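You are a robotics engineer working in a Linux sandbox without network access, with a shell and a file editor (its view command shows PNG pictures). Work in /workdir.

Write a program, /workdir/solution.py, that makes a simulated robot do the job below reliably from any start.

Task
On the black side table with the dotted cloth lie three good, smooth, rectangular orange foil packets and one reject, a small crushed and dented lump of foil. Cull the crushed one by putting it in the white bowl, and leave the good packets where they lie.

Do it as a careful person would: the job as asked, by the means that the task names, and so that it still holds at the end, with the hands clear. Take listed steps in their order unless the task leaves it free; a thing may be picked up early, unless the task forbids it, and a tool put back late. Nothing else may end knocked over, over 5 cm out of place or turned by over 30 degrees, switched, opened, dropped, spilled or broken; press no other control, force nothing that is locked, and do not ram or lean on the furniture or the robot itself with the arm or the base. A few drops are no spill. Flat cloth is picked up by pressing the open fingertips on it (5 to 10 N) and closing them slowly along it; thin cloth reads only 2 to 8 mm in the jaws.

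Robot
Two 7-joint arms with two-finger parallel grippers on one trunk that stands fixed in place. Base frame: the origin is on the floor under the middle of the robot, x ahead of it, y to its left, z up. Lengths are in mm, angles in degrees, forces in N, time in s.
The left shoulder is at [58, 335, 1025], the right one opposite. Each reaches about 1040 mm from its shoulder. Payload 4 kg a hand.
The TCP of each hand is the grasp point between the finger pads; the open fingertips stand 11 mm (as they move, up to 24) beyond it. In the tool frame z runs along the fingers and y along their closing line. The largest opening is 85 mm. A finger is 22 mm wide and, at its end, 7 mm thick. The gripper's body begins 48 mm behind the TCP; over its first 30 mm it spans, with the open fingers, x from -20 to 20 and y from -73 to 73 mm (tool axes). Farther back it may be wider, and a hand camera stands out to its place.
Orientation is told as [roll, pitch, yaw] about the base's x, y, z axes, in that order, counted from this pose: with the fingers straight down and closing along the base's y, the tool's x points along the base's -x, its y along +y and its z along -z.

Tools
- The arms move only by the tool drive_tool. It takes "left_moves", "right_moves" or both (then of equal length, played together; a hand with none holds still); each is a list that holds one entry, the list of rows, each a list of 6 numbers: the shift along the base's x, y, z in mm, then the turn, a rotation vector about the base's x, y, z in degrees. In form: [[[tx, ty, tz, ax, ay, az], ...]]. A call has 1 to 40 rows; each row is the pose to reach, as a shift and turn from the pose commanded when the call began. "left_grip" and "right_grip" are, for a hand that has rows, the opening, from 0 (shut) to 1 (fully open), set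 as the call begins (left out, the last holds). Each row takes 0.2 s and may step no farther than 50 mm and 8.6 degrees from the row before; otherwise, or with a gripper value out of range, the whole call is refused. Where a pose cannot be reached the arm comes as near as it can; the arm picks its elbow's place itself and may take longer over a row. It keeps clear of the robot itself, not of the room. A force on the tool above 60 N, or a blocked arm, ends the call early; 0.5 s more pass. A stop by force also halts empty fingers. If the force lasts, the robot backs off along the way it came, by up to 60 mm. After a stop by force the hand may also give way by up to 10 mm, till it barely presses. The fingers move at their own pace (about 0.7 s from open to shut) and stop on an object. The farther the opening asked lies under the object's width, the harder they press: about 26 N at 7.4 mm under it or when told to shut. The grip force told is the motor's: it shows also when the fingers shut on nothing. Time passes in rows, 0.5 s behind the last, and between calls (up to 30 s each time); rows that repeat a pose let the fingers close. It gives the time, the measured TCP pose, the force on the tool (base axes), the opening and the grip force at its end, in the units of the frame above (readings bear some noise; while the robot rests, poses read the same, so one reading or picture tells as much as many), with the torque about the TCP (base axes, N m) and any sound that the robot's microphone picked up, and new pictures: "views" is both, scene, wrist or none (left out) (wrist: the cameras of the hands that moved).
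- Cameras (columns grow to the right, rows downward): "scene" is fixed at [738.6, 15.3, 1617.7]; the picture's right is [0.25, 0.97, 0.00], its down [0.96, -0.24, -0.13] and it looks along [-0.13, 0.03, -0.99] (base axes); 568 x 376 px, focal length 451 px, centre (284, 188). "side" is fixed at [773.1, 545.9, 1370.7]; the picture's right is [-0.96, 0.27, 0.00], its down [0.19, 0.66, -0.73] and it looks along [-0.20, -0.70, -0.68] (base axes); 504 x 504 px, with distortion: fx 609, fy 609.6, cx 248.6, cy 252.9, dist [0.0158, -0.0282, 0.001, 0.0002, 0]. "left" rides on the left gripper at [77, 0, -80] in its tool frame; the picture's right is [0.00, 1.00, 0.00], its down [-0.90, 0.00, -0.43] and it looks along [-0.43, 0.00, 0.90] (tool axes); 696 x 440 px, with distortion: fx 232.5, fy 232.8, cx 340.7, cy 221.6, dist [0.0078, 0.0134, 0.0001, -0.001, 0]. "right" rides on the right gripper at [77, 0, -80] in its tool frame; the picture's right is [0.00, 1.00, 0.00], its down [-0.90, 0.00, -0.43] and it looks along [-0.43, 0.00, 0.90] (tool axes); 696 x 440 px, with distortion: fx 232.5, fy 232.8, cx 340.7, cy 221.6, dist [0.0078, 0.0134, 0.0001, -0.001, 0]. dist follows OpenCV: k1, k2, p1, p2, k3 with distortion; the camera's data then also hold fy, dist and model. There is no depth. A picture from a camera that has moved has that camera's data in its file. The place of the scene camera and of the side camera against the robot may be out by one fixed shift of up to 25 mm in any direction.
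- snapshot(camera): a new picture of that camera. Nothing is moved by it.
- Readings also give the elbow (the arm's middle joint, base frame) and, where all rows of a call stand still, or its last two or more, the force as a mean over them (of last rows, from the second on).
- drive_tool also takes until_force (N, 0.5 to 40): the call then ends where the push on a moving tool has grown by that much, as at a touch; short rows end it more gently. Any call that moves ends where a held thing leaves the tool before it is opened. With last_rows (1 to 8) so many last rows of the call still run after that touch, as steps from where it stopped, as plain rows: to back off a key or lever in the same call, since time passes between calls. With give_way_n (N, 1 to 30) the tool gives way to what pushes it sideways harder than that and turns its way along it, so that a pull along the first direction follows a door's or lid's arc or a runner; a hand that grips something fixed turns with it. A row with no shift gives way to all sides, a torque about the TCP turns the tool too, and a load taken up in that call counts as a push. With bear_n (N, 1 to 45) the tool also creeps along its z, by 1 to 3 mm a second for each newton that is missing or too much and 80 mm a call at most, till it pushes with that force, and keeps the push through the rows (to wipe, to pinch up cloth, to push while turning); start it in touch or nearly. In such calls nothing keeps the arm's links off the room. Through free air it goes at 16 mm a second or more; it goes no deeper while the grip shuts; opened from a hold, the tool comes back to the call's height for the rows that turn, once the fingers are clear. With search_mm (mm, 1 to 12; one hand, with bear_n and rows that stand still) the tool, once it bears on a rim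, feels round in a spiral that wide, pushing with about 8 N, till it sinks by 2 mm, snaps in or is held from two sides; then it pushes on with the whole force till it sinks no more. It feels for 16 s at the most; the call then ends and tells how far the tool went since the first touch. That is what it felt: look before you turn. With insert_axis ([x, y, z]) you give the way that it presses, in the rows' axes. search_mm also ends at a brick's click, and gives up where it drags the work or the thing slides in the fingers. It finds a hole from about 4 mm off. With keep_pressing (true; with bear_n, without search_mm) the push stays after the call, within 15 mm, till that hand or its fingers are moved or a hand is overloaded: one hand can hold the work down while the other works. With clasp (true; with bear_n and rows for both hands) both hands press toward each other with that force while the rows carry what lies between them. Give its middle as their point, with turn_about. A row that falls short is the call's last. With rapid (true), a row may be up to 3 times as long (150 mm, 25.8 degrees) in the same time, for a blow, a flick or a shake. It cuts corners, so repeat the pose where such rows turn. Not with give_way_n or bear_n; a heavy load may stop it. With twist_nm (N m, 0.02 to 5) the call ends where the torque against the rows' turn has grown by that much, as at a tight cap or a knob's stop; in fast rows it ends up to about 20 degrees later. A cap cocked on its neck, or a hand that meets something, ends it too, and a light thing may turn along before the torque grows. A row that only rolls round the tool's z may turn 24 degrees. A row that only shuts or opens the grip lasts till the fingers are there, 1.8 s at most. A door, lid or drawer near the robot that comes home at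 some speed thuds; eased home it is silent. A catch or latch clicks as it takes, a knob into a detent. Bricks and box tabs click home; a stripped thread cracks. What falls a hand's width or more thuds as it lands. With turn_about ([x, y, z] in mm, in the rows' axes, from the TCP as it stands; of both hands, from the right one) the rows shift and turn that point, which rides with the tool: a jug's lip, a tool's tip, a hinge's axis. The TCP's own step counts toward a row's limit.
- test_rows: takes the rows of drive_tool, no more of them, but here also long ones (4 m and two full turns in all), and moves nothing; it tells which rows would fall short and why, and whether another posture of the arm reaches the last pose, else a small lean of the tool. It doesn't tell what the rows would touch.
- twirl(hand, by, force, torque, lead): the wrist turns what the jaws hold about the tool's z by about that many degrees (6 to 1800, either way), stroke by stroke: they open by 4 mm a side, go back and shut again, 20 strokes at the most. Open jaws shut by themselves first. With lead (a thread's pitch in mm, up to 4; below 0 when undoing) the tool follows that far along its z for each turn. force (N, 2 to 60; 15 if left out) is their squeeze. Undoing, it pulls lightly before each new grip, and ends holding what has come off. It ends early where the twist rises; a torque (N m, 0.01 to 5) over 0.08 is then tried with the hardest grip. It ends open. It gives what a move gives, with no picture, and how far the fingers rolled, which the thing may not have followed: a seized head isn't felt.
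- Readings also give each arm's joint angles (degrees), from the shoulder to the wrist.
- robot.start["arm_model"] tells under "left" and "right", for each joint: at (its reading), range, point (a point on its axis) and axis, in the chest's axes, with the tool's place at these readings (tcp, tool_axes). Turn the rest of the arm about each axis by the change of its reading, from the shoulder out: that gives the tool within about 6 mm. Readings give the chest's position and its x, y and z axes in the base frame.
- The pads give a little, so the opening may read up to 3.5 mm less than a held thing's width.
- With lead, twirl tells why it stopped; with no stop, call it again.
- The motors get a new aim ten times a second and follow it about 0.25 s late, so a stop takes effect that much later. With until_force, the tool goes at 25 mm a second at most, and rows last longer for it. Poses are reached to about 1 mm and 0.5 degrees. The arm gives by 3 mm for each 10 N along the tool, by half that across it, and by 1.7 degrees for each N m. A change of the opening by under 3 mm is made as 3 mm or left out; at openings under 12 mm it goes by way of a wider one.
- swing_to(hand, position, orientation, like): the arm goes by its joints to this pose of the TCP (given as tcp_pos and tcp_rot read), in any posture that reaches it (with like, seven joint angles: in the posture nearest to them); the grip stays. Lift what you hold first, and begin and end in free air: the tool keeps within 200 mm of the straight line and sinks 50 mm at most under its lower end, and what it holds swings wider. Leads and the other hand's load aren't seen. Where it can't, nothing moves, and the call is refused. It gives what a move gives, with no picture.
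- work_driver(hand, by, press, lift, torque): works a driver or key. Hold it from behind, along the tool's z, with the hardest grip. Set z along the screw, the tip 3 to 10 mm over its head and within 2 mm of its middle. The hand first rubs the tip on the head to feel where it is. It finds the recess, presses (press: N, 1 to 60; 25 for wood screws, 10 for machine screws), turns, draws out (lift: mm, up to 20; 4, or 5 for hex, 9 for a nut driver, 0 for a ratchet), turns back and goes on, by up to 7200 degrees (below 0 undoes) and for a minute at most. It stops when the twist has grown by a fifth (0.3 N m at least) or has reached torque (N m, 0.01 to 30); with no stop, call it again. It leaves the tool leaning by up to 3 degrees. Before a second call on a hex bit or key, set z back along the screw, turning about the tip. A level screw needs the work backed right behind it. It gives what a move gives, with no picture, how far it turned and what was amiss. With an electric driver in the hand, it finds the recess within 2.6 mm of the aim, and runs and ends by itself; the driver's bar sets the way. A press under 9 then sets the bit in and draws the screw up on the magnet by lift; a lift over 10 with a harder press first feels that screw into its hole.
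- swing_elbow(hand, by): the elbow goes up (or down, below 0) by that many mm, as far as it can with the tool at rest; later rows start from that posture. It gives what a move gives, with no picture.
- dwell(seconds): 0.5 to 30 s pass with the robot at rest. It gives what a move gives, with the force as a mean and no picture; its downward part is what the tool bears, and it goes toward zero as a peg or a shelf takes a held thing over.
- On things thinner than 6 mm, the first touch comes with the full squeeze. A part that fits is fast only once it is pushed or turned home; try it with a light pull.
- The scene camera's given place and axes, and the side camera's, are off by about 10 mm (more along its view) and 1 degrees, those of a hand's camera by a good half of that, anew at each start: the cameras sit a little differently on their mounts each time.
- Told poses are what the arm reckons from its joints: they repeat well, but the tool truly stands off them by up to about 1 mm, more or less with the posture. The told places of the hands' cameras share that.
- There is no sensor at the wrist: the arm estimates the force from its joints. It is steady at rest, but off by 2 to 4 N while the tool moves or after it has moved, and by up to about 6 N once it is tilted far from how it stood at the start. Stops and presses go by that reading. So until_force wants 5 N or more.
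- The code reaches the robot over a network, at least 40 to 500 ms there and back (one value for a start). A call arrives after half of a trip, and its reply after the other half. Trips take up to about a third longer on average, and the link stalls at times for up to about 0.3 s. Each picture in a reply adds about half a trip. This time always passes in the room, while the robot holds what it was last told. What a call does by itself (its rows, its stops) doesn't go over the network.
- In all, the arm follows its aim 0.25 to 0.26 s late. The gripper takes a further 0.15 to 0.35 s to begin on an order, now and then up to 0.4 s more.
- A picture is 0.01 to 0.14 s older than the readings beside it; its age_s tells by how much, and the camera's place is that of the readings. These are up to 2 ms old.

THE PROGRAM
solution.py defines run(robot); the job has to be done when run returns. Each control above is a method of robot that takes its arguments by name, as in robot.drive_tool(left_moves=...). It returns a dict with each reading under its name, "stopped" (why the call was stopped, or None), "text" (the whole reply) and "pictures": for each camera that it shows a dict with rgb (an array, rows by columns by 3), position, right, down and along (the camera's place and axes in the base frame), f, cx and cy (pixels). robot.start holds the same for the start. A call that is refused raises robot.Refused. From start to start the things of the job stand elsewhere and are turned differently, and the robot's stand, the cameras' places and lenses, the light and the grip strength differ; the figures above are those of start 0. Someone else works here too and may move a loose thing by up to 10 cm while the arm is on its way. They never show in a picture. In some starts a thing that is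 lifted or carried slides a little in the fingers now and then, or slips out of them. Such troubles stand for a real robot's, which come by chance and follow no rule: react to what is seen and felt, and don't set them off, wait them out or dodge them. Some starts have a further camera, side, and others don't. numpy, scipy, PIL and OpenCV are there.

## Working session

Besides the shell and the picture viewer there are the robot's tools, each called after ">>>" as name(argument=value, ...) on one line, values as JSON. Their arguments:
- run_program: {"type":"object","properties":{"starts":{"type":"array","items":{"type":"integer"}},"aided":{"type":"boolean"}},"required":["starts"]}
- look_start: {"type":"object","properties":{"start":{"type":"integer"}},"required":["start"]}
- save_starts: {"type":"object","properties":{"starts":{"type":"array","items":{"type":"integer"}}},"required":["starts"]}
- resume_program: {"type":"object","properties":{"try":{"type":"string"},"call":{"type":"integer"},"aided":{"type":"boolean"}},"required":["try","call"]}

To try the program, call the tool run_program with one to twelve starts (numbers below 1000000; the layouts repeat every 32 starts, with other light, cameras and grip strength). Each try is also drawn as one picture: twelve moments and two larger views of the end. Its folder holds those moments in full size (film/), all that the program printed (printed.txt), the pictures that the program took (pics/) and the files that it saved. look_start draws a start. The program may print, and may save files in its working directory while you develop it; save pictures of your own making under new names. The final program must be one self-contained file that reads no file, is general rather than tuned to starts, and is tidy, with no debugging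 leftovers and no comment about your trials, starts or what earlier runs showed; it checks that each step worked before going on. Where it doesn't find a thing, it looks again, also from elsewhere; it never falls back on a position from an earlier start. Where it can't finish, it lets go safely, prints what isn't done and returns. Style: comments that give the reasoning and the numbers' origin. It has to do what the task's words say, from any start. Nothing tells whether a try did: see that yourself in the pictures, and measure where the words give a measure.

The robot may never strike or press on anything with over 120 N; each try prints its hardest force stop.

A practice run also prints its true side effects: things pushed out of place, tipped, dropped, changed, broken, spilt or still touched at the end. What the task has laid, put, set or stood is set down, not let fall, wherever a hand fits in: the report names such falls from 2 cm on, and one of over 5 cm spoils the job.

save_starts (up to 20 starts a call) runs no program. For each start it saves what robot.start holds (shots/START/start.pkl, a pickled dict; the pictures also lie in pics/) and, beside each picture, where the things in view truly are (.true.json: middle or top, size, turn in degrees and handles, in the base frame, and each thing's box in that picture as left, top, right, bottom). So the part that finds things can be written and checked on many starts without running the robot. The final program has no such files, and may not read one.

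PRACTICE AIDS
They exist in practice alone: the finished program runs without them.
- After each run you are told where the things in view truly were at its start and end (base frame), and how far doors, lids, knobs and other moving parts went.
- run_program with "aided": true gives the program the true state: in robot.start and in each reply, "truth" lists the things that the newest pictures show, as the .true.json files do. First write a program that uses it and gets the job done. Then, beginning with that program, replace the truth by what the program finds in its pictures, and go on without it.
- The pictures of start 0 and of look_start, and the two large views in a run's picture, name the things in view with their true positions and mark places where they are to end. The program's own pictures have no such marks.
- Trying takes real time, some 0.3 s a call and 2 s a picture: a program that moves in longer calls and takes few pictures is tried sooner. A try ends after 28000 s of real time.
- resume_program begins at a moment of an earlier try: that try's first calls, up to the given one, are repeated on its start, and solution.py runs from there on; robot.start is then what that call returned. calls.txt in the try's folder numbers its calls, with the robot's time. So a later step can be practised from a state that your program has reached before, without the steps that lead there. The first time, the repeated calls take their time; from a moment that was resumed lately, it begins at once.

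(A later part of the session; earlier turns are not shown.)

>>> run_program(starts=[3], aided=true)

```text
start 3: the program ran to its end; ended at 46 s after 35 calls; force stops 0; side effects: foil wad broken; picture: runs/003_start3/film.png
truly, at the start (base frame, mm): crumpled foil wad middle [860.0, 113.0, 717.0], turned -16.0 degrees; rag bowl middle [940.0, -48.0, 736.0], turned 113.0 degrees
truly, at the end (base frame, mm): crumpled foil wad middle [946.0, -49.0, 729.0], turned -23.0 degrees; rag bowl middle [939.0, -47.0, 736.0], turned 114.0 degrees; gold foil packet middle [1019.0, 230.0, 713.0], turned 0.0 degrees; gold foil packet middle [1219.0, 0.0, 713.0], turned -90.0 degrees
g: 85.2
right_finger_force: 0.0
right_joint angles: [-16.5, 29.5, -51.0, 82.8, 23.0, 78.5, 144.6]
right_elbow: [252.9, -395.2, 1392.9]
left joints allow a turn about the tool's z of: [190.0, -200.0]
chest position: [0.1, -0.2, 1025.0]
chest axes: [[1.0, 0.0, 0.0], [0.0, 1.0, 0.0], [0.0, 0.0, 1.0]]
stopped in row 11 (left hand): the force on the tool changed by as much as was asked; the commanded pose now lies on the row's line, as far along as the tool got
== open None {'clock': 41.4, 'left_tcp_pos': [942.6, -48.5, 755.6], 'left_tcp_rot': [0.2, 52.2, 156.5], 'left_ft_force': [3.0, -0.2, 3.3], 'left_mean force': [2.97, -0.12, 2.92], 'left_ft_torque': [0.06, 0.23, -0.38], 'left_opening': 61.2, 'left_finger_force': 0.1, 'left_joint angles': [23.9, 86.3, 5.8, 23.4, -12.0, 18.4, 6.7], 'left_elbow': [446.1, 164.9, 1051.1], "left joints allow a turn about the tool's z of": [190.0, -200.0]}
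clock: 41.4
left_tcp_pos: [942.6, -48.5, 755.6]
left_tcp_rot: [0.2, 52.2, 156.5]
left_ft_force: [3.0, -0.2, 3.3]
left_mean force: [2.97, -0.12, 2.92]
left_ft_torque: [0.06, 0.23, -0.38]
left_opening: 61.2
left_finger_force: 0.1
left_joint angles: [23.9, 86.3, 5.8, 23.4, -12.0, 18.4, 6.7]
left_elbow: [446.1, 164.9, 1051.1]
right_tcp_pos: [501.2, -211.0, 1024.1]
right_tcp_rot: [0.0, -0.1, -0.1]
right_ft_force: [-0.5, -0.1, 0.1]
right_mean force: [-0.51, -0.07, 0.08]
right_ft_torque: [0.1, -0.11, -0.11]
right_opening: 85.2
right_finger_force: 0.0
right_joint angles: [-16.5, 29.5, -51.0, 82.8, 23.0, 78.5, 144.5]
right_elbow: [252.9, -395.2, 1392.9]
left joints allow a turn about the tool's z of: [190.0, -200.0]
chest position: [0.1, -0.2, 1025.0]
chest axes: [[1.0, 0.0, 0.0], [0.0, 1.0, 0.0], [0.0, 0.0, 1.0]]
== up None {'clock': 43.8, 'left_tcp_pos': [940.0, -49.6, 827.3], 'left_tcp_rot': [0.3, 52.0, 157.1], 'left_ft_force': [-0.7, 0.7, 0.0], 'left_ft_torque': [0.01, -0.24, -0.23], 'left_opening': 62.0, 'left_finger_force': 0.1, 'left_joint angles': [24.6, 78.7, 6.9, 27.8, -11.4, 21.7, 5.0], 'left_elbow': [437.1, 162.9, 1106.9], "left joints allow a turn about the tool's z of": [190.0, -200.0]}
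== up2 None {'clock': 45.9, 'left_tcp_pos': [860.4, -18.4, 892.8], 'left_tcp_rot': [-0.5, 40.2, 155.9], 'left_ft_force': [1.2, 0.3, 0.5], 'left_ft_torque': [-0.06, 0.07, -0.3], 'left_opening': 62.0, 'left_finger_force': 0.1, 'left_joint angles': [25.8, 62.2, 7.0, 44.9, -9.7, 33.1, 5.4], 'left_elbow': [398.2, 173.1, 1220.9], "left joints allow a turn about the tool's z of": [200.0, -200.0]}
```

```bash
cd /workdir/runs/003_start3; ls . pics film; cat calls.txt | cut -c1-160; grep -v "^right\|^left\|^chest\|^clock" printed.txt | cut -c1-420 | head -60
```

```text
.:
calls.txt
film
film.png
log.pkl
pics
printed.txt
solution.py

film:
00_0s.png
01_8s.png
02_18s.png
03_22s.png
04_28s.png
05_30s.png
06_35s.png
07_36s.png
08_40s.png
09_41s.png
10_46s.png
11_46s.png

pics:
000_left.json
000_left.png
000_right.json
000_right.png
000_scene.json
000_scene.png
000_side.json
000_side.png
021_left.json
021_left.png
021_scene.json
021_scene.png
022_left.json
022_left.png
023_left.json
023_left.png
023_scene.json
023_scene.png
024_left.json
024_left.png
024_scene.json
024_scene.png
030_left.json
030_left.png
030_scene.json
030_scene.png
031_left.json
031_left.png
031_scene.json
031_scene.png
032_left.json
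032_left.png
032_scene.json
032_scene.png
033_left.json
033_left.png
033_scene.json
033_scene.png
034_left.json
034_left.png
034_scene.json
034_scene.png
035_left.json
035_left.png
035_scene.json
035_scene.png
036_left.json
036_left.png
036_scene.json
036_scene.png
037_left.json
037_left.png
037_scene.json
037_scene.png
1 7.7 s swing_to
2 8.0 s test_rows
3 8.2 s test_rows
4 8.4 s test_rows
5 8.7 s test_rows
6 8.9 s test_rows
7 9.2 s test_rows
8 9.4 s test_rows
9 9.7 s test_rows
10 9.9 s test_rows
11 10.2 s test_rows
12 10.4 s test_rows
13 10.7 s test_rows
14 10.9 s test_rows
15 11.2 s test_rows
16 11.4 s test_rows
17 11.7 s test_rows
18 11.9 s test_rows
19 12.1 s test_rows
20 14.3 s drive_tool
21 16.1 s drive_tool
22 17.8 s drive_tool
23 21.8 s drive_tool
24 23.6 s drive_tool
25 25.1 s drive_tool
26 26.7 s drive_tool
27 28.4 s drive_tool
28 30.0 s drive_tool
29 32.0 s drive_tool
30 34.6 s drive_tool
31 36.2 s drive_tool
32 39.6 s drive_tool
33 41.4 s drive_tool
34 43.8 s drive_tool
35 45.9 s drive_tool
[{'name': 'crumpled foil wad', 'centre': [860.0, 113.0, 717.0], 'size': [79.0, 52.0, 30.0], 'yaw': -16.0, 'tilt': 0, 'foot_top_z': [702.0, 732.0]}, {'name': 'rag bowl', 'centre': [940.0, -48.0, 736.0], 'size': [150.0, 148.0, 68.0], 'yaw': 113.0, 'tilt': 0, 'foot_top_z': [702.0, 770.0]}]
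== swing None {'clock': 7.7, 'left_tcp_pos': [680.1, 150.1, 949.3], 'left_tcp_rot': [-0.3, 24.8, 163.3], 'left_ft_force': [0.0, 0.0, 0.6], 'left_ft_torque': [0.1, 0.04, -0.16], 'left_opening': 85.2, 'left_finger_force': 0.0, 'left_joint angles': [22.5, 34.1, 10.7, 83.2, -10.3, 38.7, 8.3], 'left_elbow': [281.0, 243.9, 1372.1]}
0 700 {'stopped': None, 'text': 'every row is in reach', 'every row is in reach': '', 'truth': [{'name': 'crumpled foil wad', 'centre': [860.0, 113.0, 717.0], 'size': [79.0, 52.0, 30.0], 'yaw': -16.0, 'tilt': 0, 'foot_top_z': [702.0, 732.0]}, {'name': 'rag bowl', 'centre': [940.0, -48.0, 736.0], 'size': [150.0, 148.0, 68.0], 'yaw': 113.0, 'tilt': 0, 'foot_top_z': [702.0, 770.0]}, {'name': 'gold foil packet', 'centre'
0 715 {'stopped': None, 'text': 'every row is in reach', 'every row is in reach': '', 'truth': [{'name': 'crumpled foil wad', 'centre': [860.0, 113.0, 717.0], 'size': [79.0, 52.0, 30.0], 'yaw': -16.0, 'tilt': 0, 'foot_top_z': [702.0, 732.0]}, {'name': 'rag bowl', 'centre': [940.0, -48.0, 736.0], 'size': [150.0, 148.0, 68.0], 'yaw': 113.0, 'tilt': 0, 'foot_top_z': [702.0, 770.0]}, {'name': 'gold foil packet', 'centre'
0 725 {'stopped': None, 'text': 'every row is in reach', 'every row is in reach': '', 'truth': [{'name': 'crumpled foil wad', 'centre': [860.0, 113.0, 717.0], 'size': [79.0, 52.0, 30.0], 'yaw': -16.0, 'tilt': 0, 'foot_top_z': [702.0, 732.0]}, {'name': 'rag bowl', 'centre': [940.0, -48.0, 736.0], 'size': [150.0, 148.0, 68.0], 'yaw': 113.0, 'tilt': 0, 'foot_top_z': [702.0, 770.0]}, {'name': 'gold foil packet', 'centre'
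0 730 {'stopped': None, 'text': 'every row is in reach', 'every row is in reach': '', 'truth': [{'name': 'crumpled foil wad', 'centre': [860.0, 113.0, 717.0], 'size': [79.0, 52.0, 30.0], 'yaw': -16.0, 'tilt': 0, 'foot_top_z': [702.0, 732.0]}, {'name': 'rag bowl', 'centre': [940.0, -48.0, 736.0], 'size': [150.0, 148.0, 68.0], 'yaw': 113.0, 'tilt': 0, 'foot_top_z': [702.0, 770.0]}, {'name': 'gold foil packet', 'centre'
0 734 {'stopped': None, 'text': 'every row is in reach', 'every row is in reach': '', 'truth': [{'name': 'crumpled foil wad', 'centre': [860.0, 113.0, 717.0], 'size': [79.0, 52.0, 30.0], 'yaw': -16.0, 'tilt': 0, 'foot_top_z': [702.0, 732.0]}, {'name': 'rag bowl', 'centre': [940.0, -48.0, 736.0], 'size': [150.0, 148.0, 68.0], 'yaw': 113.0, 'tilt': 0, 'foot_top_z': [702.0, 770.0]}, {'name': 'gold foil packet', 'centre'
0 740 {'stopped': None, 'text': 'every row is in reach', 'every row is in reach': '', 'truth': [{'name': 'crumpled foil wad', 'centre': [860.0, 113.0, 717.0], 'size': [79.0, 52.0, 30.0], 'yaw': -16.0, 'tilt': 0, 'foot_top_z': [702.0, 732.0]}, {'name': 'rag bowl', 'centre': [940.0, -48.0, 736.0], 'size': [150.0, 148.0, 68.0], 'yaw': 113.0, 'tilt': 0, 'foot_top_z': [702.0, 770.0]}, {'name': 'gold foil packet', 'centre'
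20 700 {'stopped': None, 'text': 'every row is in reach', 'every row is in reach': '', 'truth': [{'name': 'crumpled foil wad', 'centre': [860.0, 113.0, 717.0], 'size': [79.0, 52.0, 30.0], 'yaw': -16.0, 'tilt': 0, 'foot_top_z': [702.0, 732.0]}, {'name': 'rag bowl', 'centre': [940.0, -48.0, 736.0], 'size': [150.0, 148.0, 68.0], 'yaw': 113.0, 'tilt': 0, 'foot_top_z': [702.0, 770.0]}, {'name': 'gold foil packet', 'centre
20 715 {'stopped': None, 'text': 'every row is in reach', 'every row is in reach': '', 'truth': [{'name': 'crumpled foil wad', 'centre': [860.0, 113.0, 717.0], 'size': [79.0, 52.0, 30.0], 'yaw': -16.0, 'tilt': 0, 'foot_top_z': [702.0, 732.0]}, {'name': 'rag bowl', 'centre': [940.0, -48.0, 736.0], 'size': [150.0, 148.0, 68.0], 'yaw': 113.0, 'tilt': 0, 'foot_top_z': [702.0, 770.0]}, {'name': 'gold foil packet', 'centre
20 725 {'stopped': None, 'text': 'every row is in reach', 'every row is in reach': '', 'truth': [{'name': 'crumpled foil wad', 'centre': [860.0, 113.0, 717.0], 'size': [79.0, 52.0, 30.0], 'yaw': -16.0, 'tilt': 0, 'foot_top_z': [702.0, 732.0]}, {'name': 'rag bowl', 'centre': [940.0, -48.0, 736.0], 'size': [150.0, 148.0, 68.0], 'yaw': 113.0, 'tilt': 0, 'foot_top_z': [702.0, 770.0]}, {'name': 'gold foil packet', 'centre
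20 730 {'stopped': None, 'text': 'every row is in reach', 'every row is in reach': '', 'truth': [{'name': 'crumpled foil wad', 'centre': [860.0, 113.0, 717.0], 'size': [79.0, 52.0, 30.0], 'yaw': -16.0, 'tilt': 0, 'foot_top_z': [702.0, 732.0]}, {'name': 'rag bowl', 'centre': [940.0, -48.0, 736.0], 'size': [150.0, 148.0, 68.0], 'yaw': 113.0, 'tilt': 0, 'foot_top_z': [702.0, 770.0]}, {'name': 'gold foil packet', 'centre
20 734 {'stopped': None, 'text': 'every row is in reach', 'every row is in reach': '', 'truth': [{'name': 'crumpled foil wad', 'centre': [860.0, 113.0, 717.0], 'size': [79.0, 52.0, 30.0], 'yaw': -16.0, 'tilt': 0, 'foot_top_z': [702.0, 732.0]}, {'name': 'rag bowl', 'centre': [940.0, -48.0, 736.0], 'size': [150.0, 148.0, 68.0], 'yaw': 113.0, 'tilt': 0, 'foot_top_z': [702.0, 770.0]}, {'name': 'gold foil packet', 'centre
20 740 {'stopped': None, 'text': 'every row is in reach', 'every row is in reach': '', 'truth': [{'name': 'crumpled foil wad', 'centre': [860.0, 113.0, 717.0], 'size': [79.0, 52.0, 30.0], 'yaw': -16.0, 'tilt': 0, 'foot_top_z': [702.0, 732.0]}, {'name': 'rag bowl', 'centre': [940.0, -48.0, 736.0], 'size': [150.0, 148.0, 68.0], 'yaw': 113.0, 'tilt': 0, 'foot_top_z': [702.0, 770.0]}, {'name': 'gold foil packet', 'centre
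40 700 {'stopped': None, 'text': 'every row is in reach', 'every row is in reach': '', 'truth': [{'name': 'crumpled foil wad', 'centre': [860.0, 113.0, 717.0], 'size': [79.0, 52.0, 30.0], 'yaw': -16.0, 'tilt': 0, 'foot_top_z': [702.0, 732.0]}, {'name': 'rag bowl', 'centre': [940.0, -48.0, 736.0], 'size': [150.0, 148.0, 68.0], 'yaw': 113.0, 'tilt': 0, 'foot_top_z': [702.0, 770.0]}, {'name': 'gold foil packet', 'centre
40 715 {'stopped': None, 'text': 'every row is in reach', 'every row is in reach': '', 'truth': [{'name': 'crumpled foil wad', 'centre': [860.0, 113.0, 717.0], 'size': [79.0, 52.0, 30.0], 'yaw': -16.0, 'tilt': 0, 'foot_top_z': [702.0, 732.0]}, {'name': 'rag bowl', 'centre': [940.0, -48.0, 736.0], 'size': [150.0, 148.0, 68.0], 'yaw': 113.0, 'tilt': 0, 'foot_top_z': [702.0, 770.0]}, {'name': 'gold foil packet', 'centre
40 725 {'stopped': None, 'text': 'every row is in reach', 'every row is in reach': '', 'truth': [{'name': 'crumpled foil wad', 'centre': [860.0, 113.0, 717.0], 'size': [79.0, 52.0, 30.0], 'yaw': -16.0, 'tilt': 0, 'foot_top_z': [702.0, 732.0]}, {'name': 'rag bowl', 'centre': [940.0, -48.0, 736.0], 'size': [150.0, 148.0, 68.0], 'yaw': 113.0, 'tilt': 0, 'foot_top_z': [702.0, 770.0]}, {'name': 'gold foil packet', 'centre
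40 730 {'stopped': None, 'text': 'every row is in reach', 'every row is in reach': '', 'truth': [{'name': 'crumpled foil wad', 'centre': [860.0, 113.0, 717.0], 'size': [79.0, 52.0, 30.0], 'yaw': -16.0, 'tilt': 0, 'foot_top_z': [702.0, 732.0]}, {'name': 'rag bowl', 'centre': [940.0, -48.0, 736.0], 'size': [150.0, 148.0, 68.0], 'yaw': 113.0, 'tilt': 0, 'foot_top_z': [702.0, 770.0]}, {'name': 'gold foil packet', 'centre
40 734 {'stopped': None, 'text': 'every row is in reach', 'every row is in reach': '', 'truth': [{'name': 'crumpled foil wad', 'centre': [860.0, 113.0, 717.0], 'size': [79.0, 52.0, 30.0], 'yaw': -16.0, 'tilt': 0, 'foot_top_z': [702.0, 732.0]}, {'name': 'rag bowl', 'centre': [940.0, -48.0, 736.0], 'size': [150.0, 148.0, 68.0], 'yaw': 113.0, 'tilt': 0, 'foot_top_z': [702.0, 770.0]}, {'name': 'gold foil packet', 'centre
40 740 {'stopped': None, 'text': 'every row is in reach', 'every row is in reach': '', 'truth': [{'name': 'crumpled foil wad', 'centre': [860.0, 113.0, 717.0], 'size': [79.0, 52.0, 30.0], 'yaw': -16.0, 'tilt': 0, 'foot_top_z': [702.0, 732.0]}, {'name': 'rag bowl', 'centre': [940.0, -48.0, 736.0], 'size': [150.0, 148.0, 68.0], 'yaw': 113.0, 'tilt': 0, 'foot_top_z': [702.0, 770.0]}, {'name': 'gold foil packet', 'centre
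== survey1 None {'clock': 14.3, 'left_tcp_pos': [799.5, 68.5, 900.4], 'left_tcp_rot': [0.5, 30.0, 160.5], 'left_ft_force': [0.2, 1.6, -0.6], 'left_ft_torque': [-0.22, -0.09, -0.25], 'left_opening': 85.2, 'left_finger_force': 0.1, 'left_joint angles': [22.7, 52.8, 8.6, 58.1, -11.6, 39.8, 7.3], 'left_elbow': [371.9, 205.2, 1278.9], "left joints allow a turn about the tool's z of": [200.0, -210.0]}
== survey2 None {'clock': 16.1, 'left_tcp_pos': [791.6, 137.4, 860.9], 'left_tcp_rot': [-0.3, 30.2, 160.1], 'left_ft_force': [0.6, 0.4, 0.5], 'left_ft_torque': [-0.02, -0.05, -0.16], 'left_opening': 85.2, 'left_finger_force': 0.1, 'left_joint angles': [15.6, 51.5, 4.4, 68.7, -12.4, 30.2, 15.2], 'left_elbow': [378.9, 247.2, 1286.0], "left joints allow a turn about the tool's z of": [200.0, -220.0]}
== hover None {'clock': 17.8, 'left_tcp_pos': [827.5, 122.0, 791.3], 'left_tcp_rot': [0.1, 25.0, 163.9], 'left_ft_force': [-0.5, 1.0, -0.4], 'left_ft_torque': [-0.19, -0.16, -0.12], 'left_opening': 85.2, 'left_finger_force': 0.1, 'left_joint angles': [18.0, 64.5, 8.6, 50.8, -12.2, 40.3, 7.7], 'left_elbow': [422.9, 217.9, 1204.9], "left joints allow a turn about the tool's z of": [200.0, -200.0]}
== down None {'clock': 21.8, 'left_tcp_pos': [855.2, 114.7, 728.7], 'left_tcp_rot': [0.1, 25.0, 163.9], 'left_ft_force': [-0.5, 1.3, 0.6], 'left_ft_torque': [-0.3, -0.18, -0.16], 'left_opening': 85.2, 'left_finger_force': 0.0, 'left_joint angles': [17.4, 74.5, 8.7, 39.7, -12.3, 41.4, 6.7], 'left_elbow': [449.2, 214.0, 1136.2], "left joints allow a turn about the tool's z of": [190.0, -200.0]}
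== close62 None {'clock': 23.6, 'left_tcp_pos': [855.3, 114.1, 728.9], 'left_tcp_rot': [0.1, 25.0, 164.4], 'left_ft_force': [-0.3, 0.9, -0.1], 'left_mean force': [-0.41, 0.93, -0.02], 'left_ft_torque': [-0.23, -0.21, -0.16], 'left_opening': 62.4, 'left_finger_force': 0.1, 'left_joint angles': [17.6, 74.6, 9.0, 39.5, -12.3, 41.5, 6.0], 'left_elbow': [449.0, 213.0, 1136.1], "left joints allow a turn about the tool's z 
== close56 None {'clock': 25.1, 'left_tcp_pos': [856.3, 114.9, 728.3], 'left_tcp_rot': [0.1, 25.0, 163.9], 'left_ft_force': [-0.8, 0.4, -0.1], 'left_mean force': [-0.95, 0.43, 0.06], 'left_ft_torque': [-0.13, -0.24, -0.12], 'left_opening': 56.4, 'left_finger_force': 0.1, 'left_joint angles': [17.3, 74.7, 8.7, 39.2, -12.3, 41.7, 6.7], 'left_elbow': [448.9, 214.0, 1134.9], "left joints allow a turn about the tool's z o
== close52 None {'clock': 26.7, 'left_tcp_pos': [855.1, 114.2, 729.2], 'left_tcp_rot': [-0.5, 24.9, 163.7], 'left_ft_force': [-0.4, -1.1, -0.6], 'left_mean force': [-0.47, -0.74, -0.73], 'left_ft_torque': [0.07, -0.16, -0.01], 'left_opening': 52.4, 'left_finger_force': 0.0, 'left_joint angles': [17.7, 74.6, 9.2, 39.3, -12.0, 41.8, 6.2], 'left_elbow': [448.0, 211.8, 1135.8], "left joints allow a turn about the tool's 
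== close48 None {'clock': 28.4, 'left_tcp_pos': [855.6, 114.2, 729.4], 'left_tcp_rot': [0.1, 25.1, 163.9], 'left_ft_force': [-0.4, -0.8, 0.8], 'left_mean force': [-0.81, -0.81, 0.0], 'left_ft_torque': [0.03, -0.26, -0.1], 'left_opening': 50.4, 'left_finger_force': 3.9, 'left_joint angles': [17.4, 74.5, 8.7, 39.5, -12.3, 41.4, 6.6], 'left_elbow': [449.0, 214.0, 1135.9], "left joints allow a turn about the tool's z of"
== close44 None {'clock': 30.0, 'left_tcp_pos': [855.2, 114.2, 729.7], 'left_tcp_rot': [0.1, 25.1, 164.4], 'left_ft_force': [-1.7, -0.3, 2.3], 'left_mean force': [-1.63, -0.4, 2.26], 'left_ft_torque': [0.02, -0.19, -0.13], 'left_opening': 46.8, 'left_finger_force': 5.3, 'left_joint angles': [17.5, 74.4, 9.0, 39.7, -12.3, 41.3, 6.0], 'left_elbow': [447.8, 213.0, 1136.9], "left joints allow a turn about the tool's z of
== lift None {'clock': 32.0, 'left_tcp_pos': [855.7, 114.5, 827.4], 'left_tcp_rot': [0.1, 25.0, 163.9], 'left_ft_force': [-0.1, 0.1, -1.0], 'left_ft_torque': [0.07, -0.24, -0.11], 'left_opening': 46.4, 'left_finger_force': 4.6, 'left_joint angles': [17.4, 67.6, 9.2, 36.8, -11.2, 51.2, 5.5], 'left_elbow': [432.9, 218.9, 1184.1], "left joints allow a turn about the tool's z of": [180.0, -190.0]}
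== over None {'clock': 34.6, 'left_tcp_pos': [940.0, -48.4, 829.6], 'left_tcp_rot': [-0.3, 52.0, 156.6], 'left_ft_force': [0.8, 0.8, 0.6], 'left_ft_torque': [0.01, 0.07, -0.33], 'left_opening': 46.4, 'left_finger_force': 5.0, 'left_joint angles': [24.8, 78.4, 7.5, 27.9, -11.8, 22.0, 5.3], 'left_elbow': [437.0, 162.0, 1108.0], "left joints allow a turn about the tool's z of": [190.0, -200.0]}
== over2 None {'clock': 36.2, 'left_tcp_pos': [940.3, -48.3, 790.1], 'left_tcp_rot': [0.1, 51.8, 156.4], 'left_ft_force': [0.2, -0.5, 0.9], 'left_ft_torque': [0.17, 0.03, -0.21], 'left_opening': 46.4, 'left_finger_force': 5.6, 'left_joint angles': [24.2, 82.1, 6.0, 26.5, -11.9, 19.9, 6.7], 'left_elbow': [443.0, 163.9, 1081.9], "left joints allow a turn about the tool's z of": [190.0, -200.0]}
== in stopped in row 11 (left hand): the force on the tool changed by as much as was asked; the commanded pose now lies on the row's line, as far along as the tool got {'clock': 39.6, 'left_tcp_pos': [941.0, -48.9, 751.5], 'left_tcp_rot': [-0.2, 51.9, 156.1], 'left_ft_force': [2.8, 0.3, -0.1], 'left_ft_torque': [-0.05, 0.14, -0.39], 'left_opening': 40.4, 'left_finger_force': 13.3, 'left_joint angles': [24.1, 86.4, 6.
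stopped in row 11 (left hand): the force on the tool changed by as much as was asked; the commanded pose now lies on the row's line, as far along as the tool got
== open None {'clock': 41.4, 'left_tcp_pos': [942.6, -48.5, 755.6], 'left_tcp_rot': [0.2, 52.2, 156.5], 'left_ft_force': [3.0, -0.2, 3.3], 'left_mean force': [2.97, -0.12, 2.92], 'left_ft_torque': [0.06, 0.23, -0.38], 'left_opening': 61.2, 'left_finger_force': 0.1, 'left_joint angles': [23.9, 86.3, 5.8, 23.4, -12.0, 18.4, 6.7], 'left_elbow': [446.1, 164.9, 1051.1], "left joints allow a turn about the tool's z of": [1
== up None {'clock': 43.8, 'left_tcp_pos': [940.0, -49.6, 827.3], 'left_tcp_rot': [0.3, 52.0, 157.1], 'left_ft_force': [-0.7, 0.7, 0.0], 'left_ft_torque': [0.01, -0.24, -0.23], 'left_opening': 62.0, 'left_finger_force': 0.1, 'left_joint angles': [24.6, 78.7, 6.9, 27.8, -11.4, 21.7, 5.0], 'left_elbow': [437.1, 162.9, 1106.9], "left joints allow a turn about the tool's z of": [190.0, -200.0]}
== up2 None {'clock': 45.9, 'left_tcp_pos': [860.4, -18.4, 892.8], 'left_tcp_rot': [-0.5, 40.2, 155.9], 'left_ft_force': [1.2, 0.3, 0.5], 'left_ft_torque': [-0.06, 0.07, -0.3], 'left_opening': 62.0, 'left_finger_force': 0.1, 'left_joint angles': [25.8, 62.2, 7.0, 44.9, -9.7, 33.1, 5.4], 'left_elbow': [398.2, 173.1, 1220.9], "left joints allow a turn about the tool's z of": [200.0, -200.0]}
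```

View /workdir/runs/003_start3/film.png

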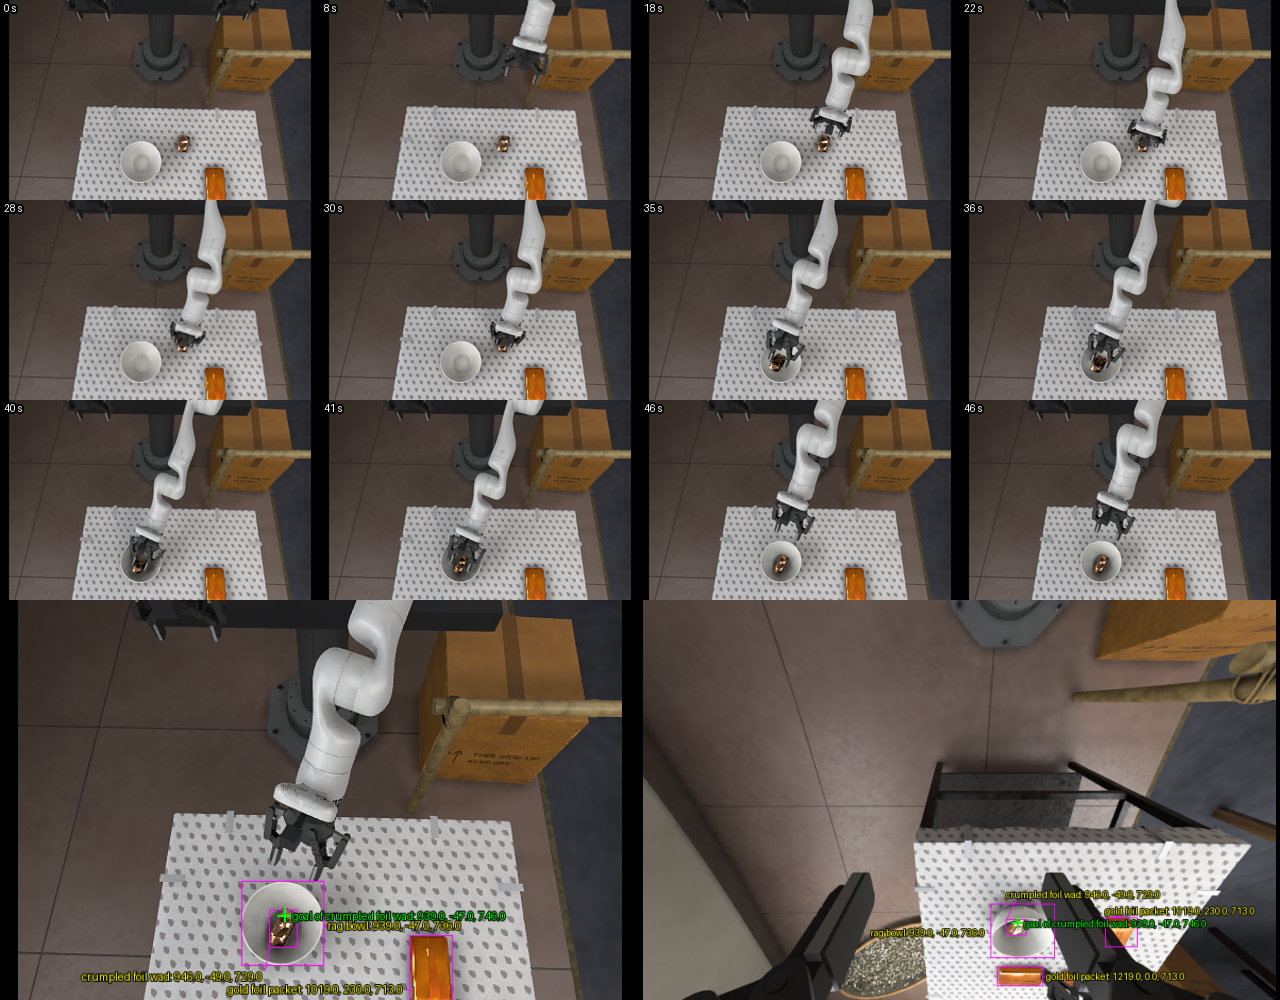

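```bash
cd /workdir/dev; cat > tile.py <<'E'
import sys,cv2,numpy as np
out,cols,sc=sys.argv[1],int(sys.argv[2]),float(sys.argv[3])
ims=[cv2.imread(f) for f in sys.argv[4:]]
H=max(i.shape[0] for i in ims);W=max(i.shape[1] for i in ims)
L=[]
for f,i in zip(sys.argv[4:],ims):
    c=np.zeros((H,W,3),np.uint8);c[:i.shape[0],:i.shape[1]]=i
    c=cv2.resize(c,None,fx=sc,fy=sc,interpolation=cv2.INTER_AREA)
    p=f.split('/'); cv2.putText(c,(p[-3][4:]+' ' if len(p)>2 else '')+p[-1][:-4],(4,16),0,0.5,(0,200,0),2); L.append(c)
while len(L)%cols: L.append(L[0]*0)
cv2.imwrite(out,np.vstack([np.hstack(L[i:i+cols]) for i in range(0,len(L),cols)]))
E
P=../runs/003_start3/pics; python3 tile.py a.png 3 0.9 $P/021_left.png $P/022_left.png $P/023_left.png $P/024_left.png $P/030_left.png $P/032_left.png $P/033_left.png $P/034_left.png $P/036_left.png
```

```text
(no output)
```

View /workdir/dev/a.png

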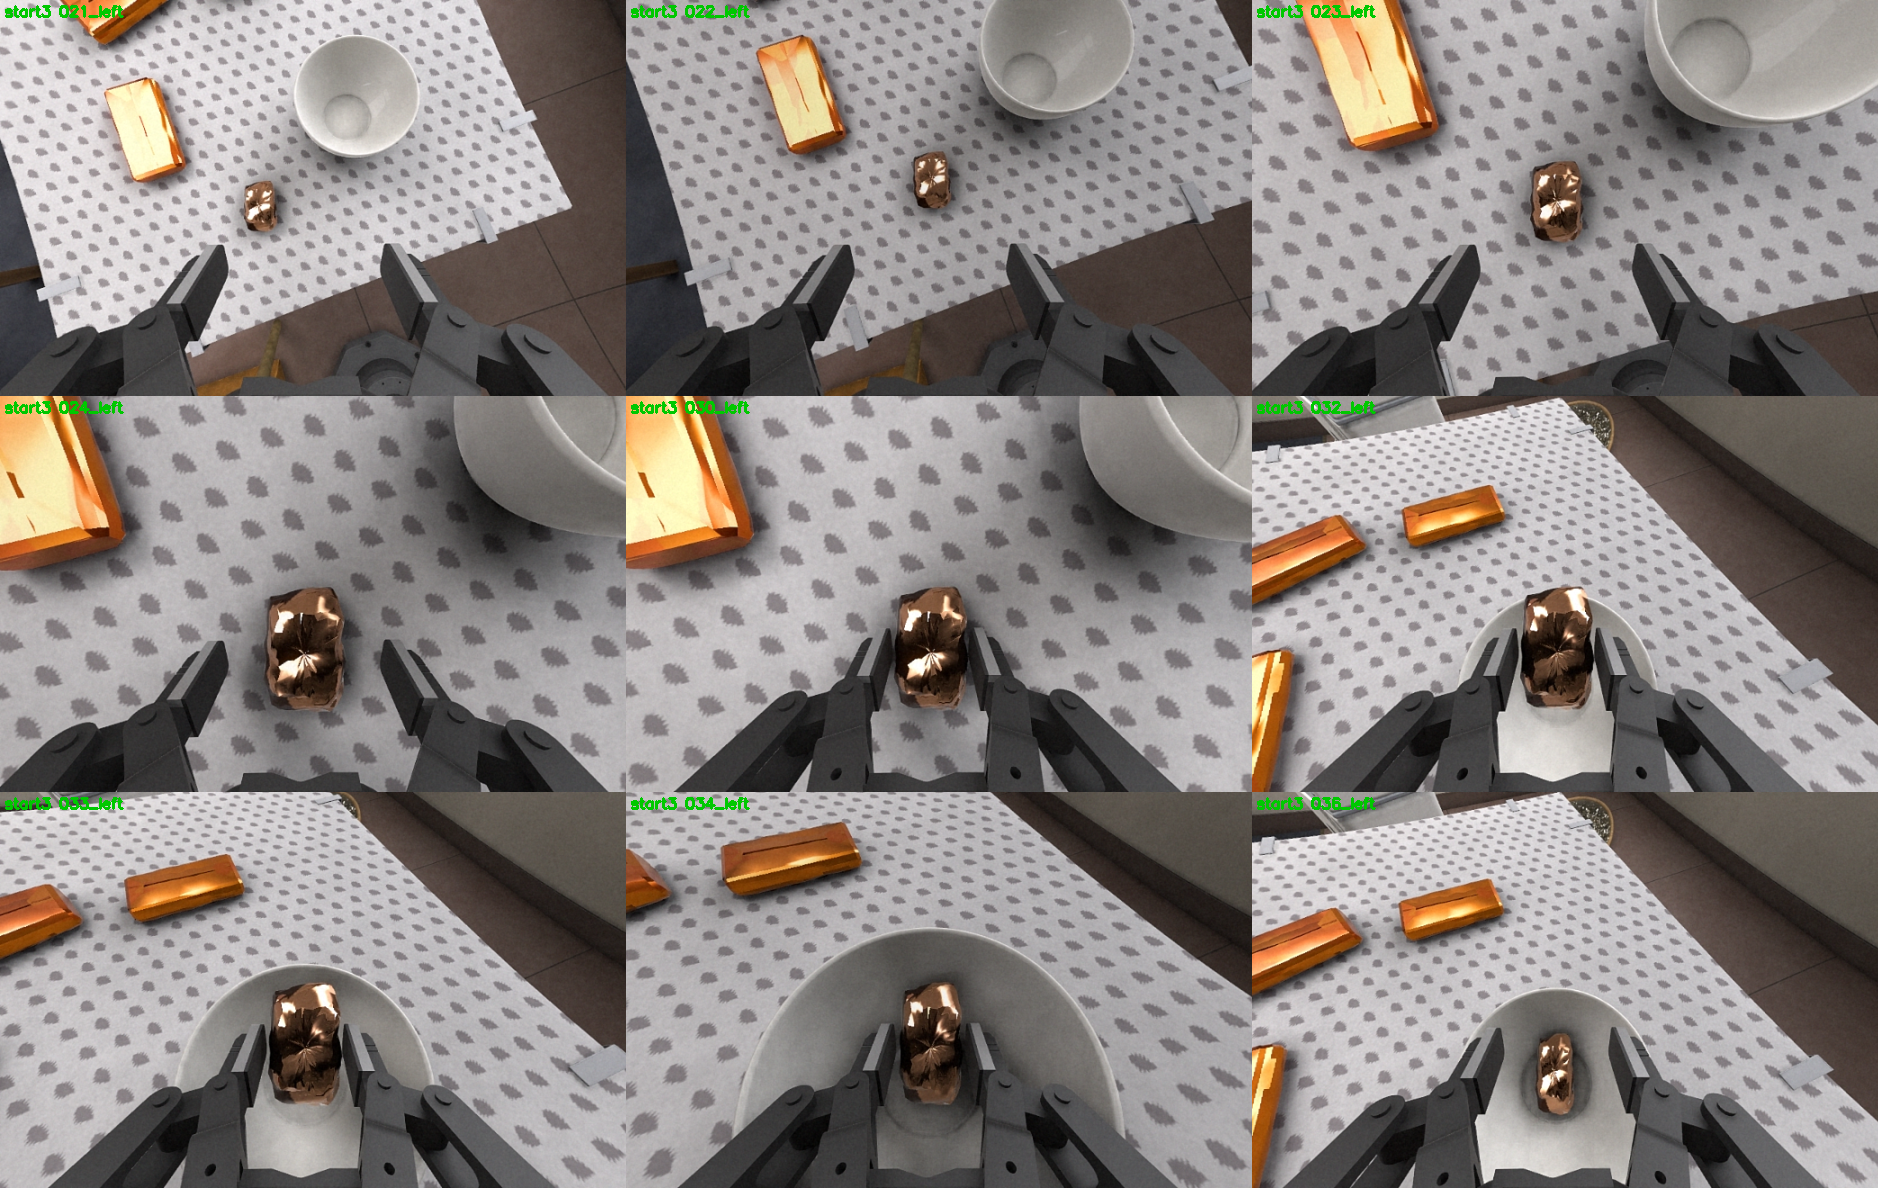

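```bash
cd /workdir; cp solution.py dev/explore1.py; cat > solution.py <<'E'
def run(robot):
    z=[[[0]*6]*4]
    r=robot.dwell(seconds=10); print(r['left_opening'],r['left_finger_force'])
    r=robot.drive_tool(left_moves=z,left_grip=1.0); print(r['left_opening'],r['left_finger_force'])
    r=robot.drive_tool(left_moves=[[[0,0,20*i,0,0,0] for i in range(1,5)]]); print(r['truth'][0])
E
```

```text
(no output)
```

>>> resume_program(try="003_start3", call=28, aided=true)

```text
start 3: the program ran to its end; ended at 45 s after 3 calls; force stops 0; side effects: foil wad broken; picture: runs/004_start3/film.png
truly, at the start (base frame, mm): crumpled foil wad middle [860.0, 113.0, 717.0], turned -16.0 degrees; rag bowl middle [940.0, -48.0, 736.0], turned 113.0 degrees
truly, at the end (base frame, mm): crumpled foil wad middle [861.0, 113.0, 717.0], turned -16.0 degrees; rag bowl middle [940.0, -48.0, 736.0], turned 113.0 degrees; gold foil packet middle [1019.0, 230.0, 713.0], turned 0.0 degrees; gold foil packet middle [1219.0, 200.0, 713.0], turned -70.0 degrees; gold foil packet middle [1219.0, 0.0, 713.0], turned -90.0 degrees
46.8 5.0
85.2 0.0
{'name': 'crumpled foil wad', 'centre': [861.0, 113.0, 717.0], 'size': [79.0, 52.0, 30.0], 'yaw': -16.0, 'tilt': 0, 'foot_top_z': [702.0, 732.0]}
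```

>>> resume_program(try="003_start3", call=27, aided=true)

```text
start 3: the program ran to its end; ended at 43 s after 3 calls; force stops 0; side effects: none; picture: runs/005_start3/film.png
truly, at the start (base frame, mm): crumpled foil wad middle [860.0, 113.0, 717.0], turned -16.0 degrees; rag bowl middle [940.0, -48.0, 736.0], turned 113.0 degrees
truly, at the end (base frame, mm): crumpled foil wad middle [860.0, 113.0, 717.0], turned -16.0 degrees; rag bowl middle [940.0, -48.0, 736.0], turned 113.0 degrees; gold foil packet middle [1019.0, 230.0, 713.0], turned 0.0 degrees; gold foil packet middle [1219.0, 200.0, 713.0], turned -70.0 degrees; gold foil packet middle [1219.0, 0.0, 713.0], turned -90.0 degrees
50.4 3.6
84.8 0.0
{'name': 'crumpled foil wad', 'centre': [860.0, 113.0, 717.0], 'size': [79.0, 52.0, 30.0], 'yaw': -16.0, 'tilt': 0, 'foot_top_z': [702.0, 732.0]}
```

```bash
cd /workdir; cat > solution.py <<'E'
def run(robot):
    z=[[[0]*6]*3]
    for a in (52,51.5,51,50.5,50,49.5,49,48.5,48,47.5,47,50,51):
        r=robot.drive_tool(left_moves=z,left_grip=56/85)
        r=robot.drive_tool(left_moves=z,left_grip=a/85); r2=robot.dwell(seconds=1); print(a,r['left_opening'],r['left_finger_force'],r2['left_opening'],r2['left_finger_force'])
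    r=robot.drive_tool(left_moves=z,left_grip=1.0)
    r=robot.drive_tool(left_moves=[[[0,0,20*i,0,0,0] for i in range(1,5)]])
E
```

```text
(no output)
```

>>> resume_program(try="003_start3", call=25)

```text
start 3: the program ran to its end; ended at 94 s after 41 calls; force stops 0; side effects: foil wad broken; picture: runs/006_start3/film.png
truly, at the start (base frame, mm): crumpled foil wad middle [860.0, 113.0, 717.0], turned -16.0 degrees; rag bowl middle [940.0, -48.0, 736.0], turned 113.0 degrees
truly, at the end (base frame, mm): crumpled foil wad middle [861.0, 113.0, 717.0], turned -16.0 degrees; rag bowl middle [940.0, -48.0, 736.0], turned 113.0 degrees; gold foil packet middle [1019.0, 230.0, 713.0], turned 0.0 degrees; gold foil packet middle [1219.0, 200.0, 713.0], turned -70.0 degrees; gold foil packet middle [1219.0, 0.0, 713.0], turned -90.0 degrees
52 52.4 0.0 52.4 0.1
51.5 51.6 0.4 51.6 0.8
51 51.6 0.2 51.6 0.6
50.5 51.2 0.8 51.2 1.2
50 50.8 1.4 50.8 1.8
49.5 50.8 2.2 50.8 1.7
49 59.2 0.1 49.2 0.1
48.5 49.2 0.1 49.2 0.1
48 48.4 0.5 48.4 0.6
47.5 48.0 1.3 48.0 2.1
47 48.0 1.6 48.0 2.1
50 50.4 0.0 50.4 0.1
51 51.6 0.0 51.6 0.1
```

```bash
cd /workdir; cat > solution.py <<'E'
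def run(robot):
    z=[[[0]*6]*3]
    f=lambda r:(r['clock'],r['left_opening'],r['left_finger_force'],r['stopped'],[l for l in r['text'].split('\n') if not l.startswith(('left','right','chest','clock'))])
    for a in (52,51.5,51,50.5,50,49.5,49,48.5):
        r0=robot.drive_tool(left_moves=z,left_grip=56/85)
        r=robot.drive_tool(left_moves=z,left_grip=a/85); r2=robot.dwell(seconds=1); print(a,f(r0),f(r),f(r2))
    r=robot.drive_tool(left_moves=z,left_grip=1.0)
    r=robot.drive_tool(left_moves=[[[0,0,20*i,0,0,0] for i in range(1,5)]])
E
```

```text
(no output)
```

>>> resume_program(try="003_start3", call=25)

```text
start 3: the program ran to its end; ended at 69 s after 26 calls; force stops 0; side effects: foil wad broken; picture: runs/007_start3/film.png
truly, at the start (base frame, mm): crumpled foil wad middle [860.0, 113.0, 717.0], turned -16.0 degrees; rag bowl middle [940.0, -48.0, 736.0], turned 113.0 degrees
truly, at the end (base frame, mm): crumpled foil wad middle [861.0, 113.0, 717.0], turned -16.0 degrees; rag bowl middle [940.0, -48.0, 736.0], turned 113.0 degrees; gold foil packet middle [1019.0, 230.0, 713.0], turned 0.0 degrees; gold foil packet middle [1219.0, 200.0, 713.0], turned -70.0 degrees; gold foil packet middle [1219.0, 0.0, 713.0], turned -90.0 degrees
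52 (26.5, 56.4, 0.1, None, []) (28.1, 52.4, 0.0, None, []) (29.8, 52.4, 0.1, None, [])
51.5 (31.1, 56.4, 0.1, None, []) (32.7, 51.6, 0.4, None, []) (34.5, 51.6, 0.8, None, [])
51 (36.0, 56.4, 0.0, None, []) (37.6, 51.6, 0.2, None, []) (39.3, 51.6, 0.6, None, [])
50.5 (40.9, 56.4, 0.1, None, []) (42.6, 51.2, 0.8, None, []) (44.4, 51.2, 1.2, None, [])
50 (46.1, 56.0, 0.1, None, []) (47.9, 50.8, 1.4, None, []) (49.6, 50.8, 1.8, None, [])
49.5 (51.2, 56.8, 0.1, None, []) (53.0, 50.8, 1.8, None, []) (54.7, 50.8, 1.7, None, [])
49 (56.2, 56.4, 0.0, None, []) (58.5, 56.8, 1.4, 'stopped in row 3 (left hand): the held thing left the tool; the commanded pose is now the measured one', ['stopped in row 3 (left hand): the held thing left the tool; the commanded pose is now the measured one']) (60.2, 49.2, 0.1, None, [])
48.5 (61.8, 56.0, 0.1, None, []) (63.6, 49.2, 0.2, None, []) (65.3, 49.2, 0.1, None, [])
```

```bash
cd /workdir; cat > solution.py <<'E'
def run(robot):
    z=[[[0]*6]*3]
    f=lambda r:(r['clock'],r['left_opening'],r['left_finger_force'],r['stopped'])
    for a in (49,49,49,49.5,49.5,49.5,49.5,49.5,49.5,49.5,49.5,49.5):
        r0=robot.drive_tool(left_moves=z,left_grip=56/85)
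        r=robot.drive_tool(left_moves=z,left_grip=a/85); r2=robot.dwell(seconds=1); print(a,f(r0),f(r),f(r2))
    r=robot.drive_tool(left_moves=z,left_grip=1.0)
    r=robot.drive_tool(left_moves=[[[0,0,20*i,0,0,0] for i in range(1,5)]])
E
```

```text
(no output)
```

>>> resume_program(try="003_start3", call=25)

```text
start 3: the program ran to its end; ended at 90 s after 38 calls; force stops 0; side effects: none; picture: runs/008_start3/film.png
truly, at the start (base frame, mm): crumpled foil wad middle [860.0, 113.0, 717.0], turned -16.0 degrees; rag bowl middle [940.0, -48.0, 736.0], turned 113.0 degrees
truly, at the end (base frame, mm): crumpled foil wad middle [862.0, 113.0, 717.0], turned -16.0 degrees; rag bowl middle [940.0, -48.0, 736.0], turned 113.0 degrees; gold foil packet middle [1019.0, 230.0, 713.0], turned 0.0 degrees; gold foil packet middle [1219.0, 200.0, 713.0], turned -70.0 degrees; gold foil packet middle [1219.0, 0.0, 713.0], turned -90.0 degrees
49 (26.5, 56.4, 0.1, None) (28.1, 50.8, 2.6, None) (29.8, 50.8, 2.9, None)
49 (31.6, 56.4, 0.1, None) (33.3, 50.8, 2.4, None) (35.1, 50.8, 2.5, None)
49 (36.6, 56.4, 0.0, None) (38.2, 50.8, 1.9, None) (39.9, 50.8, 2.7, None)
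49.5 (41.5, 56.4, 0.1, None) (43.2, 50.8, 2.6, None) (45.0, 50.8, 2.3, None)
49.5 (46.8, 56.4, 0.1, None) (48.5, 50.8, 2.1, None) (50.3, 50.8, 2.4, None)
49.5 (51.8, 56.4, 0.1, None) (53.6, 50.8, 2.5, None) (55.3, 50.8, 2.6, None)
49.5 (56.9, 56.4, 0.0, None) (58.6, 50.8, 1.7, None) (60.4, 50.8, 2.7, None)
49.5 (62.1, 56.4, 0.1, None) (63.9, 50.8, 2.1, None) (65.7, 50.8, 1.9, None)
49.5 (67.4, 56.4, 0.0, None) (69.0, 50.8, 2.7, None) (70.7, 50.8, 2.7, None)
49.5 (72.3, 56.4, 0.0, None) (74.0, 50.8, 2.7, None) (75.8, 50.8, 2.2, None)
49.5 (77.4, 56.4, 0.0, None) (79.1, 50.8, 1.8, None) (80.9, 50.8, 2.0, None)
49.5 (82.7, 56.4, 0.0, None) (84.4, 50.8, 2.5, None) (86.2, 50.8, 2.3, None)
```

```bash
cd /workdir; cat > solution.py <<'E'
def run(robot):
    z=[[[0]*6]*3]
    f=lambda r:(r['clock'],r['left_opening'],r['left_finger_force'],r['stopped'])
    for a in (46.5,50.5,47.5):
        r0=robot.drive_tool(left_moves=z,left_grip=56/85)
        r=robot.drive_tool(left_moves=z,left_grip=a/85); r2=robot.dwell(seconds=4); print(a,f(r0),f(r),f(r2))
    r=robot.drive_tool(left_moves=z,left_grip=1.0)
    r=robot.drive_tool(left_moves=[[[0,0,20*i,0,0,0] for i in range(1,5)]])
E
```

```text
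(no output)
```

>>> resume_program(try="003_start3", call=25)

```text
start 3: the program ran to its end; ended at 53 s after 11 calls; force stops 0; side effects: none; picture: runs/009_start3/film.png
truly, at the start (base frame, mm): crumpled foil wad middle [860.0, 113.0, 717.0], turned -16.0 degrees; rag bowl middle [940.0, -48.0, 736.0], turned 113.0 degrees
truly, at the end (base frame, mm): crumpled foil wad middle [860.0, 113.0, 717.0], turned -16.0 degrees; rag bowl middle [940.0, -48.0, 736.0], turned 113.0 degrees; gold foil packet middle [1019.0, 230.0, 713.0], turned 0.0 degrees; gold foil packet middle [1219.0, 200.0, 713.0], turned -70.0 degrees; gold foil packet middle [1219.0, 0.0, 713.0], turned -90.0 degrees
46.5 (26.5, 56.4, 0.1, None) (28.2, 48.8, 4.6, None) (33.0, 48.8, 4.5, None)
50.5 (34.8, 56.0, 0.0, None) (36.3, 51.2, 0.0, None) (41.1, 51.2, 0.0, None)
47.5 (42.6, 56.0, 0.0, None) (44.8, 50.0, 1.4, 'stopped in row 3 (left hand): the held thing left the tool; the commanded pose is now the measured one') (49.5, 48.0, 1.1, None)
```

```bash
cd /workdir; cat > solution.py <<'E'
def run(robot):
    z=[[[0]*6]*3]
    f=lambda r:f"{r['left_opening']}/{r['left_finger_force']}"+('!' if r['stopped'] else '')
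    for o,a,n in ((52.4,49.3,40),(52.9,49.8,20),(56,49.5,40)):
      out=[]
      for i in range(n):
        r0=robot.drive_tool(left_moves=z,left_grip=o/85)
        r=robot.drive_tool(left_moves=z,left_grip=a/85); out.append(f(r))
      print(o,a,' '.join(out))
    r=robot.drive_tool(left_moves=z,left_grip=1.0)
    r=robot.drive_tool(left_moves=[[[0,0,20*i,0,0,0] for i in range(1,5)]])
E
```

```text
(no output)
```

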